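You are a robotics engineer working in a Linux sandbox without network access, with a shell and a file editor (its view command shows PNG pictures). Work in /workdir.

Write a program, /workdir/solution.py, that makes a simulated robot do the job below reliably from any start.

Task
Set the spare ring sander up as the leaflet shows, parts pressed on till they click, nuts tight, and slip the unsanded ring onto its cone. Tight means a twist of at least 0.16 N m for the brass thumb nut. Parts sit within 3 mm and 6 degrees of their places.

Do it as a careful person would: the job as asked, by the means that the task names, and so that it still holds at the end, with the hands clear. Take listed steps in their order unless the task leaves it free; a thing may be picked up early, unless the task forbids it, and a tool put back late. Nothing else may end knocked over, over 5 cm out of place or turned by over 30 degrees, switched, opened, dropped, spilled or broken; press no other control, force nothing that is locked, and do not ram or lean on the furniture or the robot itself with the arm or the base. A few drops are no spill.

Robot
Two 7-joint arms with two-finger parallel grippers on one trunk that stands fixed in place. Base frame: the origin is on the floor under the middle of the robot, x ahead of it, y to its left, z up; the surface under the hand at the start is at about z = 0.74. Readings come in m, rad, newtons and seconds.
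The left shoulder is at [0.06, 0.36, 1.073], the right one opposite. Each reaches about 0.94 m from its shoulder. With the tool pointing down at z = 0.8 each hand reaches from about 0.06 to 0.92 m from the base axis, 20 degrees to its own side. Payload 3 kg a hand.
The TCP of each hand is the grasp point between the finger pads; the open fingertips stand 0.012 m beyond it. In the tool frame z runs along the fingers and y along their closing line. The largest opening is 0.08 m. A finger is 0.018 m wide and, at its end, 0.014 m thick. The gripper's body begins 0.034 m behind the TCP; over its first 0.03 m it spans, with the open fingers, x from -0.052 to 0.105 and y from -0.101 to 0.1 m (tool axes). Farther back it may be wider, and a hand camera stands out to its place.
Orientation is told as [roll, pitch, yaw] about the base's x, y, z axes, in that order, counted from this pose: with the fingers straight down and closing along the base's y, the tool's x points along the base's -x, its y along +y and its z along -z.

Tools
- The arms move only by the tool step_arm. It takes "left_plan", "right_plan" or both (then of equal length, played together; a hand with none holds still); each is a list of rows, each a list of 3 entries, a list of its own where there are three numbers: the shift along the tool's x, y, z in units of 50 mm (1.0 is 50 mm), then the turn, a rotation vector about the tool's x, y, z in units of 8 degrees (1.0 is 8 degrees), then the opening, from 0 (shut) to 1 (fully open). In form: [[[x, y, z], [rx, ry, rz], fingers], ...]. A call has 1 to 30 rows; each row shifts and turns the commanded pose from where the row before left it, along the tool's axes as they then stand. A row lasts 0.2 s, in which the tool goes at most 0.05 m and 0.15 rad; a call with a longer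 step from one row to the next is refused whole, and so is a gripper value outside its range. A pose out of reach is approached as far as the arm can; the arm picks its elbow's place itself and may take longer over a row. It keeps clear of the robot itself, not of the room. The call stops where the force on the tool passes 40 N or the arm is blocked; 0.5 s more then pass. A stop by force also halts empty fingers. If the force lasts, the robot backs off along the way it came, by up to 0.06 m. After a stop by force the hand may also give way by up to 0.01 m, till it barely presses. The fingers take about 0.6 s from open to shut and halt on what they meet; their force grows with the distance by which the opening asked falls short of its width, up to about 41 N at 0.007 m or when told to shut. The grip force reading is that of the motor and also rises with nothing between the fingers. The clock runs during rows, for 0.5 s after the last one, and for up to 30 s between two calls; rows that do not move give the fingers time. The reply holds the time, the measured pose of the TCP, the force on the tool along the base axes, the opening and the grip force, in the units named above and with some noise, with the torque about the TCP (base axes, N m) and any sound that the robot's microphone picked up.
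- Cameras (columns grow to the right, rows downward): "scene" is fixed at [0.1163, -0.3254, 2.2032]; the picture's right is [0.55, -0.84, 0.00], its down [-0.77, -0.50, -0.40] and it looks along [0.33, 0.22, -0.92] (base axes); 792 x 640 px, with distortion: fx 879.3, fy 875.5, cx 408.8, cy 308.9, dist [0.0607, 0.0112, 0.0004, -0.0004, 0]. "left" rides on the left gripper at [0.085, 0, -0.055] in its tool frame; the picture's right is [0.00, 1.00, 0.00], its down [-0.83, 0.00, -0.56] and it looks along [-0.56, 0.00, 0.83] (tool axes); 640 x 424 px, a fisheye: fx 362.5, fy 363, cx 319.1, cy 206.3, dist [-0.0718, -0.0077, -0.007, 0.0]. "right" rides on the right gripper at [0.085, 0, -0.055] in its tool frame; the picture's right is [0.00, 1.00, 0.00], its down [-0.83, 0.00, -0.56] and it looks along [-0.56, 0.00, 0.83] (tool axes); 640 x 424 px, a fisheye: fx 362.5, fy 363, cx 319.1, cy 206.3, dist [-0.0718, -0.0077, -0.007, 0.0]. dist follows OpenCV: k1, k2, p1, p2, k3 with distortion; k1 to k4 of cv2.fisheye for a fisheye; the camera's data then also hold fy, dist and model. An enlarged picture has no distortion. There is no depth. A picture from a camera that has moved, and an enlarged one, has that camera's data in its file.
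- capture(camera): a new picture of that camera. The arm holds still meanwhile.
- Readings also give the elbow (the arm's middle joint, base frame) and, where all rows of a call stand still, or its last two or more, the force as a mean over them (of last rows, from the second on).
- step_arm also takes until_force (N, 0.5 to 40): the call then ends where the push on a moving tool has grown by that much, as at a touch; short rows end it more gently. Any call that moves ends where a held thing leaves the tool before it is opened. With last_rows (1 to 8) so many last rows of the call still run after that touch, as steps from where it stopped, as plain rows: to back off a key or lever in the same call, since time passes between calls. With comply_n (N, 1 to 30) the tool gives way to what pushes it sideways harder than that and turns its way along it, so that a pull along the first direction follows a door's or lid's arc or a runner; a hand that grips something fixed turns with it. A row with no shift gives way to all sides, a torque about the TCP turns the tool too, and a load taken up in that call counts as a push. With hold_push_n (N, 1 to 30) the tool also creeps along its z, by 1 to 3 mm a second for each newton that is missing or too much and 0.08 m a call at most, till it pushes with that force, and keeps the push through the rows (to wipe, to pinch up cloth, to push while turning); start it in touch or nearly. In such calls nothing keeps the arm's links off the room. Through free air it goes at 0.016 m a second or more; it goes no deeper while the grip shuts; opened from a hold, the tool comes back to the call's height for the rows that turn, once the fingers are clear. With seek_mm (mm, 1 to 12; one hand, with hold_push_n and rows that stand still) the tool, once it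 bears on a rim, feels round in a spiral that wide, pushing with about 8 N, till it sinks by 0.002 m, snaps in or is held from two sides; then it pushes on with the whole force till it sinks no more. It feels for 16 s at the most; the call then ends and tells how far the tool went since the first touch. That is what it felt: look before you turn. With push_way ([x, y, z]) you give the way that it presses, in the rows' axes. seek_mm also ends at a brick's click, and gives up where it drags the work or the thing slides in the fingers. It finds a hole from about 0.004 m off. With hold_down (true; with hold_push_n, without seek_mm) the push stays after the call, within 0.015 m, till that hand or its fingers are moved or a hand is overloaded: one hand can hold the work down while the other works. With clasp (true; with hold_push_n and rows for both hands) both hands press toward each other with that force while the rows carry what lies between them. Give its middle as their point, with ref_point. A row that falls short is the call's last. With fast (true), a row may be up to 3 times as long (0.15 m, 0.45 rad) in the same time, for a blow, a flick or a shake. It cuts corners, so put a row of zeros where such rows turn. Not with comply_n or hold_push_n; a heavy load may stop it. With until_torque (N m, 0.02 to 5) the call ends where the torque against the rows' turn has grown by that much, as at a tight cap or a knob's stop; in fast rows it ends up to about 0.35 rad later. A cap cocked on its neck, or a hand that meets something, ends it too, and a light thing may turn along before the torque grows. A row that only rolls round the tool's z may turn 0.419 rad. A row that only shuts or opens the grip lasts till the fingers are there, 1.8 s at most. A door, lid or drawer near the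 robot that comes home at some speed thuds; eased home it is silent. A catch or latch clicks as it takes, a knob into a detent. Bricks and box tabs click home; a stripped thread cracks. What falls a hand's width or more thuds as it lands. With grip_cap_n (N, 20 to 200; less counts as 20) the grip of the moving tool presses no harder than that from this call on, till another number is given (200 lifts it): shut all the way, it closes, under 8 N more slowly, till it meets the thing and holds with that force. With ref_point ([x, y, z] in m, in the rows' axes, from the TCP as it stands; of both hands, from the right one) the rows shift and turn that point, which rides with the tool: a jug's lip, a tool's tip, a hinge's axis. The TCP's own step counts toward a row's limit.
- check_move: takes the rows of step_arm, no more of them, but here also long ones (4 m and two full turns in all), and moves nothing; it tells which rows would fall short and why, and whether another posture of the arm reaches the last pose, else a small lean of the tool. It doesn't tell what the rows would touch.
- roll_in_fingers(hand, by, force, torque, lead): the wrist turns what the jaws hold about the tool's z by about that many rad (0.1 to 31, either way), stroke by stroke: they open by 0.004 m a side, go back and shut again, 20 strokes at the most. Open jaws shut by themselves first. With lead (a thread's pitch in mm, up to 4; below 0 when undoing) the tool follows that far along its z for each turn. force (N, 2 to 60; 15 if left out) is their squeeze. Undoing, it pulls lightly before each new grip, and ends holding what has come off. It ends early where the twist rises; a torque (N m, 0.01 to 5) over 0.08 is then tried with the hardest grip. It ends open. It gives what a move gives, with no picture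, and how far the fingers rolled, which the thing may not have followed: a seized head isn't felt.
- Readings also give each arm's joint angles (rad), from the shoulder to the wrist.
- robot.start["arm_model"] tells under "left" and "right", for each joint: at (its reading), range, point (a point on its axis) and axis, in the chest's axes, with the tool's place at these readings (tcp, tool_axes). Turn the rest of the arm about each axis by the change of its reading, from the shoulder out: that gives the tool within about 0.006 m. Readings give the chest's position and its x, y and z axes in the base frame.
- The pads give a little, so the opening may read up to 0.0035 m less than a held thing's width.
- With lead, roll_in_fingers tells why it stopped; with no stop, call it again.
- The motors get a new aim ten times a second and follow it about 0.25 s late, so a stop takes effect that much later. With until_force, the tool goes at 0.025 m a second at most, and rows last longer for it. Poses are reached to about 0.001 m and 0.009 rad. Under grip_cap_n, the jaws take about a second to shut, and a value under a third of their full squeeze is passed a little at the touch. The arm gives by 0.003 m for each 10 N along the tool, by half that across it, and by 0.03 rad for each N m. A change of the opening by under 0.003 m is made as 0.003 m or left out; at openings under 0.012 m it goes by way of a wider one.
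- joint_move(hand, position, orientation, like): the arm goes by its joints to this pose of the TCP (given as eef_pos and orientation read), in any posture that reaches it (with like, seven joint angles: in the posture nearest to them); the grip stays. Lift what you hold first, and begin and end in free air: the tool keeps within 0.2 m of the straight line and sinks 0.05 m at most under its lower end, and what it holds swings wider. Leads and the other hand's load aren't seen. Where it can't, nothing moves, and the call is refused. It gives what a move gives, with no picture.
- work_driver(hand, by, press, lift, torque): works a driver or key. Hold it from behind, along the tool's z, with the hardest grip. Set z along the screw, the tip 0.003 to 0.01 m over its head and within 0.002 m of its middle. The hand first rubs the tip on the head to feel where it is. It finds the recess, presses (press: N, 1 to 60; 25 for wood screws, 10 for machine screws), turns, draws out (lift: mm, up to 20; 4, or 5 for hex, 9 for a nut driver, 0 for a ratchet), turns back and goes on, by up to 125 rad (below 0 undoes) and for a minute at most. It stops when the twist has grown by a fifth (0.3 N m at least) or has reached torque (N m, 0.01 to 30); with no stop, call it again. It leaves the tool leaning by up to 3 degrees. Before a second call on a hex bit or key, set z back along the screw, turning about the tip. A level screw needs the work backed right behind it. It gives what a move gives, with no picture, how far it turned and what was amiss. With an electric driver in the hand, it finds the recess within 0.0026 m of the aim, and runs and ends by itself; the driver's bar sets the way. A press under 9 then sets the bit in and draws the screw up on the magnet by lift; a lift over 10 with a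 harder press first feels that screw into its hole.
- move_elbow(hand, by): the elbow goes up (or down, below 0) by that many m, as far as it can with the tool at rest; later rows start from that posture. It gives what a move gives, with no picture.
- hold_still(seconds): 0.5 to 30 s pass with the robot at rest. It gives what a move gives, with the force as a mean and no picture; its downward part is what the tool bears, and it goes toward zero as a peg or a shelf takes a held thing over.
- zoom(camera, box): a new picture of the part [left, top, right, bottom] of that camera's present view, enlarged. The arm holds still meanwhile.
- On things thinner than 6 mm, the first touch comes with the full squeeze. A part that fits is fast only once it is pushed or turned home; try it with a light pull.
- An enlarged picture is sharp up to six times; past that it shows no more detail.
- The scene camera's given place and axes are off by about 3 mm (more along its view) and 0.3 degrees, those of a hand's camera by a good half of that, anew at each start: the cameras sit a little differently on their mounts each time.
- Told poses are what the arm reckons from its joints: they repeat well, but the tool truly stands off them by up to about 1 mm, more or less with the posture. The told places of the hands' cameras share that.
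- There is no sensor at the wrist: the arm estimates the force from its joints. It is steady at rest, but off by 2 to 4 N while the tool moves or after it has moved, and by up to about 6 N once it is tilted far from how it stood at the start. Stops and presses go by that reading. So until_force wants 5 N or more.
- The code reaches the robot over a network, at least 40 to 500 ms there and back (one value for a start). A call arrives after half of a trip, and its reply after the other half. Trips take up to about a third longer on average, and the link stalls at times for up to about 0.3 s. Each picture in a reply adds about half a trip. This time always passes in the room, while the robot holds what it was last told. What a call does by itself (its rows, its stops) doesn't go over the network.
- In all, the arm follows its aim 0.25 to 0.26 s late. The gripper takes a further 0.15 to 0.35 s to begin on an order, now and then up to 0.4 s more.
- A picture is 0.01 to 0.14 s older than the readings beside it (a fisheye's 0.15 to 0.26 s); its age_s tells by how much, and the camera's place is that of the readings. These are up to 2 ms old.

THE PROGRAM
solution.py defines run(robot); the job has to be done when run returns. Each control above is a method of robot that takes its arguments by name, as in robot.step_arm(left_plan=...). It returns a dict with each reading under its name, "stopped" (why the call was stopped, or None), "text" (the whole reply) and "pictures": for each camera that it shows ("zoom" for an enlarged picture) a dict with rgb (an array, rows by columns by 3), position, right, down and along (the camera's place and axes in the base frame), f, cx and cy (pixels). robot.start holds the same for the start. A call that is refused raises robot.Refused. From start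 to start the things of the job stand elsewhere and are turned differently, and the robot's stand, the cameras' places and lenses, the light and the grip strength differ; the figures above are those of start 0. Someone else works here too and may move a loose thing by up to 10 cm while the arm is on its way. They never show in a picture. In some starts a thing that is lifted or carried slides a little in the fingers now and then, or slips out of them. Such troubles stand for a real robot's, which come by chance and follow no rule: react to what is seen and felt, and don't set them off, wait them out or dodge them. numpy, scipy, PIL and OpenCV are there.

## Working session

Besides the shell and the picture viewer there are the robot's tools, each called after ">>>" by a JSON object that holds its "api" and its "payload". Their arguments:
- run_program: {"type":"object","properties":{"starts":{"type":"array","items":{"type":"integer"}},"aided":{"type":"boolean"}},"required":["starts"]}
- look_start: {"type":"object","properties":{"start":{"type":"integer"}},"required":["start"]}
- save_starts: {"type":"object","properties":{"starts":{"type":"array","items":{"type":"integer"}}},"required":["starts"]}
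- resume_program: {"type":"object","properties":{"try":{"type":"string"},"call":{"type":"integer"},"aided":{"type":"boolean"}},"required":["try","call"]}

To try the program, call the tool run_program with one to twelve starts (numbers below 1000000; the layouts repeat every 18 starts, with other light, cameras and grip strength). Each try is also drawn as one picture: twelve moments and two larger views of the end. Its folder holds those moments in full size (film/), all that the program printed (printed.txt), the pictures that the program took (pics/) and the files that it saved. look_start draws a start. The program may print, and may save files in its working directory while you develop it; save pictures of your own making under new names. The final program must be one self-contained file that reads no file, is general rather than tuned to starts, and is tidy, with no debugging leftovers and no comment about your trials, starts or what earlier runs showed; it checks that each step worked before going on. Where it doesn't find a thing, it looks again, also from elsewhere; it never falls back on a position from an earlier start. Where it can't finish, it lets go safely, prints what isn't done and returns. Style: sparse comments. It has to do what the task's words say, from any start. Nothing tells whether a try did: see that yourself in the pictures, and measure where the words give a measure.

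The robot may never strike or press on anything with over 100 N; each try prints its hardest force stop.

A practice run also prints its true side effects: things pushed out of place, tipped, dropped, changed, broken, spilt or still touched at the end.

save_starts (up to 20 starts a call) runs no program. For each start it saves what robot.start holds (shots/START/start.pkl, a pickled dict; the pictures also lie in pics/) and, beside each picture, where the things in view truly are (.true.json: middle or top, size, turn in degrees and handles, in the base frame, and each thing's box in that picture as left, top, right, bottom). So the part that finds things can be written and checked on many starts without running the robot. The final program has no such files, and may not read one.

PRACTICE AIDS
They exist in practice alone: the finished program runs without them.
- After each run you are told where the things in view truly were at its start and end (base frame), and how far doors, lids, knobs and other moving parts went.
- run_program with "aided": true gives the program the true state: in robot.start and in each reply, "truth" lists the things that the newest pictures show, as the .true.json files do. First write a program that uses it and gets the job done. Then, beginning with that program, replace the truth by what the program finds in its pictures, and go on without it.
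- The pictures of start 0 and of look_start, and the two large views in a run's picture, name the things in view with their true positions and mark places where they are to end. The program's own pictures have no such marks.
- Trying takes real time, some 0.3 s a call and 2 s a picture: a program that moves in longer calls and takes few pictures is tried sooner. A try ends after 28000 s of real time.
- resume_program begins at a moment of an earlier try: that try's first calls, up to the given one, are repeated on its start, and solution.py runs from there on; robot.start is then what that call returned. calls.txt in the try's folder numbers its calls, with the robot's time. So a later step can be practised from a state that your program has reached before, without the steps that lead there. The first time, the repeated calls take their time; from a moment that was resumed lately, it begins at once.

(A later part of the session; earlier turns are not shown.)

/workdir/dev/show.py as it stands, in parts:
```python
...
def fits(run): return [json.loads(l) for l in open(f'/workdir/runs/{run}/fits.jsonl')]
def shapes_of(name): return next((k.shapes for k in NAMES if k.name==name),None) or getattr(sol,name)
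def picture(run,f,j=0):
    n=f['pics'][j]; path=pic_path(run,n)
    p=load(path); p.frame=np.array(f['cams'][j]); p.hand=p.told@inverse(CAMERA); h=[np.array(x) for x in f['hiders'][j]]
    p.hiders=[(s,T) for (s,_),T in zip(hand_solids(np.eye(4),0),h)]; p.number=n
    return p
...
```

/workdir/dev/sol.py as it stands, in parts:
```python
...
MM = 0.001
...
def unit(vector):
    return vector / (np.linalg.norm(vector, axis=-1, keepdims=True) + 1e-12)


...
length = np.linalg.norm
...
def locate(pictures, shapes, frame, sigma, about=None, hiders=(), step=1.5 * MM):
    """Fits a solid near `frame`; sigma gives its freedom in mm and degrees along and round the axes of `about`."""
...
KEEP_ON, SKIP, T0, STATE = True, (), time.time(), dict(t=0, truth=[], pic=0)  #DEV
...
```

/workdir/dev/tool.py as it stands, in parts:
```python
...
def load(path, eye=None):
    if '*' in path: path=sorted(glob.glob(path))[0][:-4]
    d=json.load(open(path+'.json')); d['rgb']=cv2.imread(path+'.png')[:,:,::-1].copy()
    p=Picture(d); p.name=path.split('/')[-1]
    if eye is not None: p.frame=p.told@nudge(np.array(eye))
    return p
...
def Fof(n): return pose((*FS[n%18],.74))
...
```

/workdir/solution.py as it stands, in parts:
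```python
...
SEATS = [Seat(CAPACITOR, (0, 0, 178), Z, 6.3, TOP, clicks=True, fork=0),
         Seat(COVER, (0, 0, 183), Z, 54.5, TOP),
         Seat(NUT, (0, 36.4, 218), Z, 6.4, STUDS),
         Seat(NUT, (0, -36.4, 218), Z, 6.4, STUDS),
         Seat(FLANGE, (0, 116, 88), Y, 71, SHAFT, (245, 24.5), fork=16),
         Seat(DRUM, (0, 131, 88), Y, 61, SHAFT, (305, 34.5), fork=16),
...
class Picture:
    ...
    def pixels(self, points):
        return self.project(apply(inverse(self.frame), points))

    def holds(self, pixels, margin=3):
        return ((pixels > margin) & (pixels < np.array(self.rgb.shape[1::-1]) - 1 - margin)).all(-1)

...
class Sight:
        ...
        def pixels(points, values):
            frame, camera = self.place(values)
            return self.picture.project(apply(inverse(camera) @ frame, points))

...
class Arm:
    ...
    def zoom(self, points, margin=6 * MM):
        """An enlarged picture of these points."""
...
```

View /tmp/m.png

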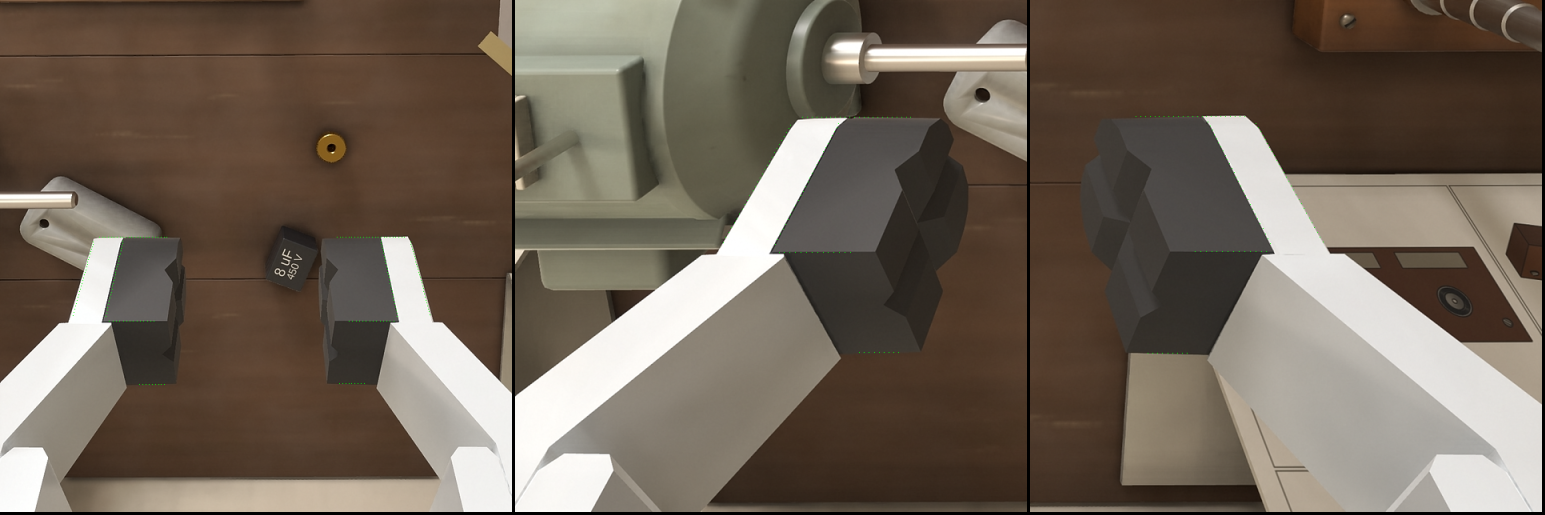

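```bash
cd /workdir/dev; cat > t17.py <<'E'
from show import *
for run in ('011_start0','011_start7','011_start10'):
  F=fits(run); seen=set()
  for f in sorted(F,key=lambda f:-f['share']):
    if f['true'] and f['pics'][0] not in seen:
        seen.add(f['pics'][0])
        p=picture(run,f); T0=np.array(f['frame']); sh=shapes_of(f['name']); T0[:3,3]=f['true']
        inhand=f['sigma'][1]==.2
        T,q=locate([p],sh,T0,(3,3,3,1,1,1),None,[],MM)
        ray=T[:3,3]-p.frame[:3,3]; e=f['true']-T[:3,3]; d=e@unit(ray)
        if q>.6: print(run[-2:],f['name'][-8:],f['pics'],'H' if inhand else ' ',round(q,2),'dist',round(length(ray)*1000),'further by %.1f (%.1f%%)'%(d*1000,d/length(ray)*100),'lat',((e-d*unit(ray))*1000).round(1))
E
python3 t17.py | sort -k2,2 -s
```

```text
t0 apacitor [35]   0.86 dist 263 further by -1.3 (-0.5%) lat [-0.8 -0.1 -0.5]
t7 apacitor [35]   0.85 dist 264 further by -1.4 (-0.5%) lat [-0.2 -0.7 -0.1]
10 apacitor [37]   0.92 dist 346 further by -4.0 (-1.1%) lat [-1.6 -0.7  0. ]
t0 dust pan [31]   0.97 dist 256 further by -0.6 (-0.2%) lat [ 1.  -0.1  0.3]
t7 dust pan [31]   0.94 dist 256 further by -1.0 (-0.4%) lat [ 1.  -0.1  0.3]
10 dust pan [30]   0.95 dist 196 further by -0.8 (-0.4%) lat [-1.3 -0.2  0. ]
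t0 ery drum [130]   0.87 dist 133 further by 2.1 (1.5%) lat [-0.9  0.2 -0.2]
t0 ery drum [164]   0.91 dist 139 further by 2.1 (1.5%) lat [-0.6 -0.4  0.1]
t0 ery drum [147]   0.91 dist 142 further by 1.7 (1.2%) lat [-0.5 -0.2 -0.1]
t0 ery drum [139] H 0.85 dist 105 further by 1.6 (1.5%) lat [-0.8 -0.   0.1]
t0 ery drum [141] H 0.93 dist 104 further by 1.0 (1.0%) lat [-0.5 -0.4  0.3]
t0 ery drum [156] H 0.92 dist 105 further by 1.6 (1.5%) lat [-0.5 -0.   0.1]
t0 ery drum [158] H 0.94 dist 105 further by 1.4 (1.4%) lat [-0.5 -0.5  0.3]
t0 ery drum [173] H 0.91 dist 108 further by 1.7 (1.5%) lat [-0.5 -0.3  0.6]
t0 ery drum [175] H 0.92 dist 108 further by 2.1 (1.9%) lat [-1.  -0.3  0.6]
t7 ery drum [97]   0.86 dist 134 further by 2.5 (1.9%) lat [-0.6 -0.2  0.2]
t7 ery drum [130]   0.92 dist 139 further by 3.0 (2.2%) lat [-0.6 -0.3  0.6]
t7 ery drum [113]   0.92 dist 138 further by 3.0 (2.2%) lat [-0.4  0.1  0.2]
t7 ery drum [105] H 0.91 dist 103 further by 1.5 (1.5%) lat [-0.3 -0.1  0.4]
t7 ery drum [107] H 0.91 dist 103 further by 1.7 (1.6%) lat [-0.1  0.   0.1]
t7 ery drum [122] H 0.9 dist 104 further by 1.9 (1.8%) lat [-0.5 -0.2  0.5]
t7 ery drum [124] H 0.9 dist 104 further by 2.5 (2.4%) lat [-0.4 -0.1  0.8]
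t7 ery drum [139] H 0.91 dist 103 further by 1.6 (1.5%) lat [-0.1 -0.   0.1]
t7 ery drum [141] H 0.92 dist 103 further by 2.2 (2.2%) lat [-0.5  0.2  0.8]
t0 flange [79] H 0.68 dist 109 further by 2.3 (2.1%) lat [-0.5 -0.2  0.5]
t0 flange [56] H 0.88 dist 109 further by 3.0 (2.8%) lat [-1.2 -0.2  0.5]
t0 flange [69] H 0.8 dist 109 further by 3.0 (2.8%) lat [-1.1 -0.3  0.7]
t0 flange [50]   0.85 dist 140 further by 3.1 (2.2%) lat [-0.6 -0.3  0.3]
t0 flange [182]   0.88 dist 148 further by 3.4 (2.3%) lat [-0.8 -0.2  0.1]
t0 flange [113]   0.9 dist 137 further by 3.5 (2.6%) lat [-0.8  0.3  0.1]
t0 flange [217]   0.89 dist 142 further by 3.9 (2.8%) lat [-0.8  0.2  0.4]
t0 flange [200]   0.78 dist 142 further by 2.6 (1.8%) lat [-0.2 -0.3 -0.3]
t0 flange [96]   0.88 dist 134 further by 3.7 (2.7%) lat [-0.9  0.2  0.3]
t0 flange [87] H 0.64 dist 109 further by 2.8 (2.6%) lat [-1.1  0.1 -0.1]
t0 flange [77] H 0.62 dist 109 further by 2.1 (1.9%) lat [-1.5  0.   0.1]
t0 flange [67] H 0.69 dist 109 further by 2.6 (2.4%) lat [-1.  -0.1  0.3]
t0 flange [105] H 0.92 dist 106 further by 2.8 (2.6%) lat [-1.  0. -0.]
t0 flange [107] H 0.91 dist 106 further by 3.5 (3.3%) lat [-0.5  0.1  0.4]
t0 flange [122] H 0.89 dist 105 further by 2.7 (2.5%) lat [-0.8 -0.1  0.4]
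t0 flange [124] H 0.91 dist 105 further by 3.2 (3.1%) lat [-0.2  0.   0.3]
t0 flange [191] H 0.82 dist 106 further by 3.3 (3.1%) lat [-0.6  0.1 -0.1]
t0 flange [193] H 0.77 dist 106 further by 2.8 (2.6%) lat [-0.   0.5  0.2]
t0 flange [209] H 0.86 dist 100 further by 2.1 (2.1%) lat [-0.5 -0.3  0.5]
t0 flange [211] H 0.9 dist 101 further by 2.5 (2.5%) lat [-0.4  0.6  0.1]
t0 flange [226] H 0.86 dist 102 further by 2.1 (2.1%) lat [-0.5 -0.1  0.2]
t0 flange [228] H 0.89 dist 102 further by 2.6 (2.6%) lat [-0.6  0.5  0.5]
t7 flange [50]   0.86 dist 141 further by 3.6 (2.5%) lat [-0.7 -0.4  0.4]
t7 flange [147]   0.89 dist 146 further by 3.5 (2.4%) lat [-0.7 -0.4  0.2]
t7 flange [65]   0.88 dist 139 further by 3.7 (2.7%) lat [-0.4 -0.1  0.1]
t7 flange [83]   0.87 dist 139 further by 3.6 (2.6%) lat [-0.3 -0.1  0.2]
t7 flange [183]   0.75 dist 146 further by 3.1 (2.1%) lat [-0.6  0.1 -0.3]
t7 flange [164]   0.78 dist 146 further by 2.8 (1.9%) lat [-0.4  0.4 -0.1]
t7 flange [181]   0.76 dist 145 further by 2.7 (1.8%) lat [-0.2  0.  -0.1]
t7 flange [57] H 0.87 dist 110 further by 3.1 (2.8%) lat [-0.5 -0.1  0.2]
t7 flange [59] H 0.88 dist 111 further by 3.3 (3.0%) lat [-0.4 -0.1  0.3]
t7 flange [74] H 0.87 dist 108 further by 3.7 (3.4%) lat [-0.7 -0.   0. ]
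t7 flange [76] H 0.88 dist 108 further by 2.9 (2.7%) lat [-0.5 -0.1  0.4]
t7 flange [89] H 0.87 dist 108 further by 3.7 (3.4%) lat [-0.5 -0.1  0.4]
t7 flange [91] H 0.87 dist 108 further by 2.8 (2.6%) lat [-0.3  0.1 -0.2]
t7 flange [156] H 0.81 dist 104 further by 3.4 (3.3%) lat [-1.  -0.5  0.6]
t7 flange [158] H 0.82 dist 104 further by 2.5 (2.4%) lat [-0.1  0.1 -0.1]
t7 flange [173] H 0.82 dist 101 further by 3.3 (3.3%) lat [-1.2 -0.3  0.4]
t7 flange [175] H 0.86 dist 101 further by 2.5 (2.5%) lat [-0.4 -0.3 -0.6]
t7 flange [189] H 0.85 dist 102 further by 2.5 (2.5%) lat [-0.9 -0.1  0.2]
t7 flange [191] H 0.82 dist 102 further by 2.0 (2.0%) lat [-0.   0.1  0.1]
t0 humb nut [41]   0.65 dist 264 further by 4.0 (1.5%) lat [-0.4  0.5 -0. ]
t7 humb nut [44]   0.64 dist 264 further by 3.9 (1.5%) lat [-0.2 -0.  -0.1]
t7 humb nut [41]   0.65 dist 264 further by 3.9 (1.5%) lat [-0.7 -0.5 -0.2]
10 humb nut [48]   0.71 dist 257 further by 4.3 (1.7%) lat [0.9 0.3 0.6]
10 humb nut [45]   0.62 dist 257 further by 4.2 (1.6%) lat [0.8 0.2 0.5]
10 humb nut [51]   0.62 dist 259 further by 4.1 (1.6%) lat [0.6 0.2 0.4]
t0 or cover [38]   0.62 dist 254 further by -0.3 (-0.1%) lat [-0.4 -0.3  0. ]
t7 or cover [38]   0.6 dist 254 further by 0.2 (0.1%) lat [-0.6 -0.2 -0.2]
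10 or cover [42]   0.6 dist 250 further by 0.5 (0.2%) lat [1.1 0.5 0.3]
```

```bash
cd /workdir/dev; cat > t18.py <<'E'
from show import *
EL=np.array([1.0,-2.56,-1.35,4.5,-1.5,2.0])*1e-3; ER=np.array([.6,1.3,-1.0,.5,-1.1,2.2])*1e-3
def pics4():
    out=[]
    for run in ('003_start0','004_start0'):
        for f in sorted(glob.glob(f'/workdir/runs/{run}/pics/*zoom.png')):
            n=int(os.path.basename(f)[:3]); d=json.load(open(f[:-4]+'.json'))
            out.append((run,n,f[:-4],d))
    return out
if __name__=='__main__':
    F=Fof(0); tg={s.kind.name+str(k):(F@s.pocket)[:3,3] for k,s in enumerate(SEATS) if s.pocket is not None}
    tg.update(top=F[:3,3]+(0,0,.17),shaft=F[:3,3]+(0,.15,.088),stub=F[:3,3]+(0,-.11,.088),br=F[:3,3]+(0,-.195,0))
    for run,n,path,d in pics4():
        p=load(path); s=[]
        for k,c in tg.items():
            u=p.pixels(c[None])[0]
            if p.holds(u,60): s.append(f'{k}@{length(c-p.frame[:3,3])*1000:.0f}')
        print(run[:3],n,d.get('camera'),round(d['f']),s)
E
python3 t18.py; grep -n "look(" ../runs/004_start0/solution.py | cut -c1-160
```

```text
003 4 None 611 ['top@230', 'stub@322', 'br@431']
003 8 None 629 ['shaft@231', 'br@538']
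004 3 None 1017 ['top@195']
004 6 None 1017 ['top@198']
004 8 None 1017 ['top@193', 'stub@326', 'br@448']
004 11 None 1017 ['top@198', 'shaft@358']
004 13 None 1595 ['top@197']
004 16 None 1595 ['shaft@222']
004 18 None 1595 ['shaft@199', 'br@552']
004 21 None 1595 ['emery drum5@183']
004 23 None 2151 ['flange4@191']
004 25 None 1595 ['felt wheel6@185']
004 28 None 2151 ['flange7@190']
004 30 None 2151 ['locking collar8@193']
004 33 None 1017 ['flange4@201', 'emery drum5@194']
004 35 None 1017 ['felt wheel6@197', 'flange7@203']
004 37 None 2151 ['locking collar8@203']
004 40 None 2151 ['flange4@190']
004 42 None 2151 ['locking collar8@194']
004 46 None 2151 []
004 49 None 1595 []
004 51 None 2388 []
004 54 None 1312 []
004 58 None 2151 ['stub@275']
004 60 None 2151 ['stub@228']
004 63 None 713 ['br@301']
004 65 None 899 ['steel taper10@201']
004 68 None 899 ['sandpaper cone11@199']
004 70 None 1595 ['clamp ring12@199', 'unsanded ring13@203']
004 73 None 2151 ['clamp ring12@189']
004 75 None 2151 ['unsanded ring13@191']
004 79 None 2151 []
004 81 None 838 ['sandpaper cone11@335', 'clamp ring12@385', 'unsanded ring13@424']
71:def look(a, P, yaw, tilt, d, k=3, via=True, cap=True):
88:    look(L, top, 0, 0, 0.2, 2)
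89:    look(L, top, 0, 34, 0.2, 2)
90:    look(L, top, -90, 0, 0.2, 2)
91:    look(L, top, 90, 0, 0.2, 2)
93:    look(L, sh, 0, 0, 0.28, 3)
94:    look(L, sh, -90, 0, 0.24, 3)
95:    look(L, sh, -90, -30, 0.22, 3)
97:        look(L,[0.562,y,0.765],-90,-10,0.19,k,via=y>0.3)
98:    look(L,[0.562,0.32,0.765],0,0,0.2,2)
99:    look(L,[0.562,0.20,0.765],0,0,0.2,2,via=False)
100:    look(L,[0.562,0.105,0.765],0,0,0.2,4,via=False)
101:    look(L,[0.562,0.295,0.765],90,-10,0.19,4)
102:    look(L,[0.562,0.105,0.765],90,-10,0.19,4,via=False)
103:    look(L,[0.562,0.04,0.765],-90,-10,0.19,4)
104:    look(L,[0.82,0.389,0.753],0,0,0.18,3)
105:    look(L,[0.723,0.422,0.748],0,-15,0.17,5)
106:    look(L,[0.794,0.223,0.77],-30,0,0.26,2.5)
109:    look(Rr, sh, 0, 0, 0.28, 4)
110:    look(Rr, sh, 90, 0, 0.24, 4)
111:    look(Rr, [0.732,-0.15,0.74], 0, 10, 0.3, 1.5)
112:    look(Rr,[0.562,-0.027,0.76],0,34,0.2,1.8)
113:    look(Rr,[0.562,-0.18,0.76],0,34,0.2,1.8,via=False)
114:    look(Rr,[0.562,-0.30,0.76],0,34,0.2,3,via=False)
115:    look(Rr,[0.562,-0.275,0.76],90,-10,0.19,4)
116:    look(Rr,[0.562,-0.33,0.76],90,-10,0.19,4,via=False)
117:    look(Rr,[0.562,-0.125,0.76],-90,-10,0.19,4)
118:    look(Rr,[0.694,-0.442,0.76],0,10,0.3,1.7)
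```

```bash
cd /workdir && ls && wc -l src/*.py
```

```text
dev
pics
runs
shots
solution.py
src
start0
  200 src/a_core.py
  198 src/b_models.py
  212 src/c_vision.py
  163 src/d_arm.py
  253 src/e_plan.py
  402 src/f_job.py
   36 src/z_dev.py
 1464 total
```

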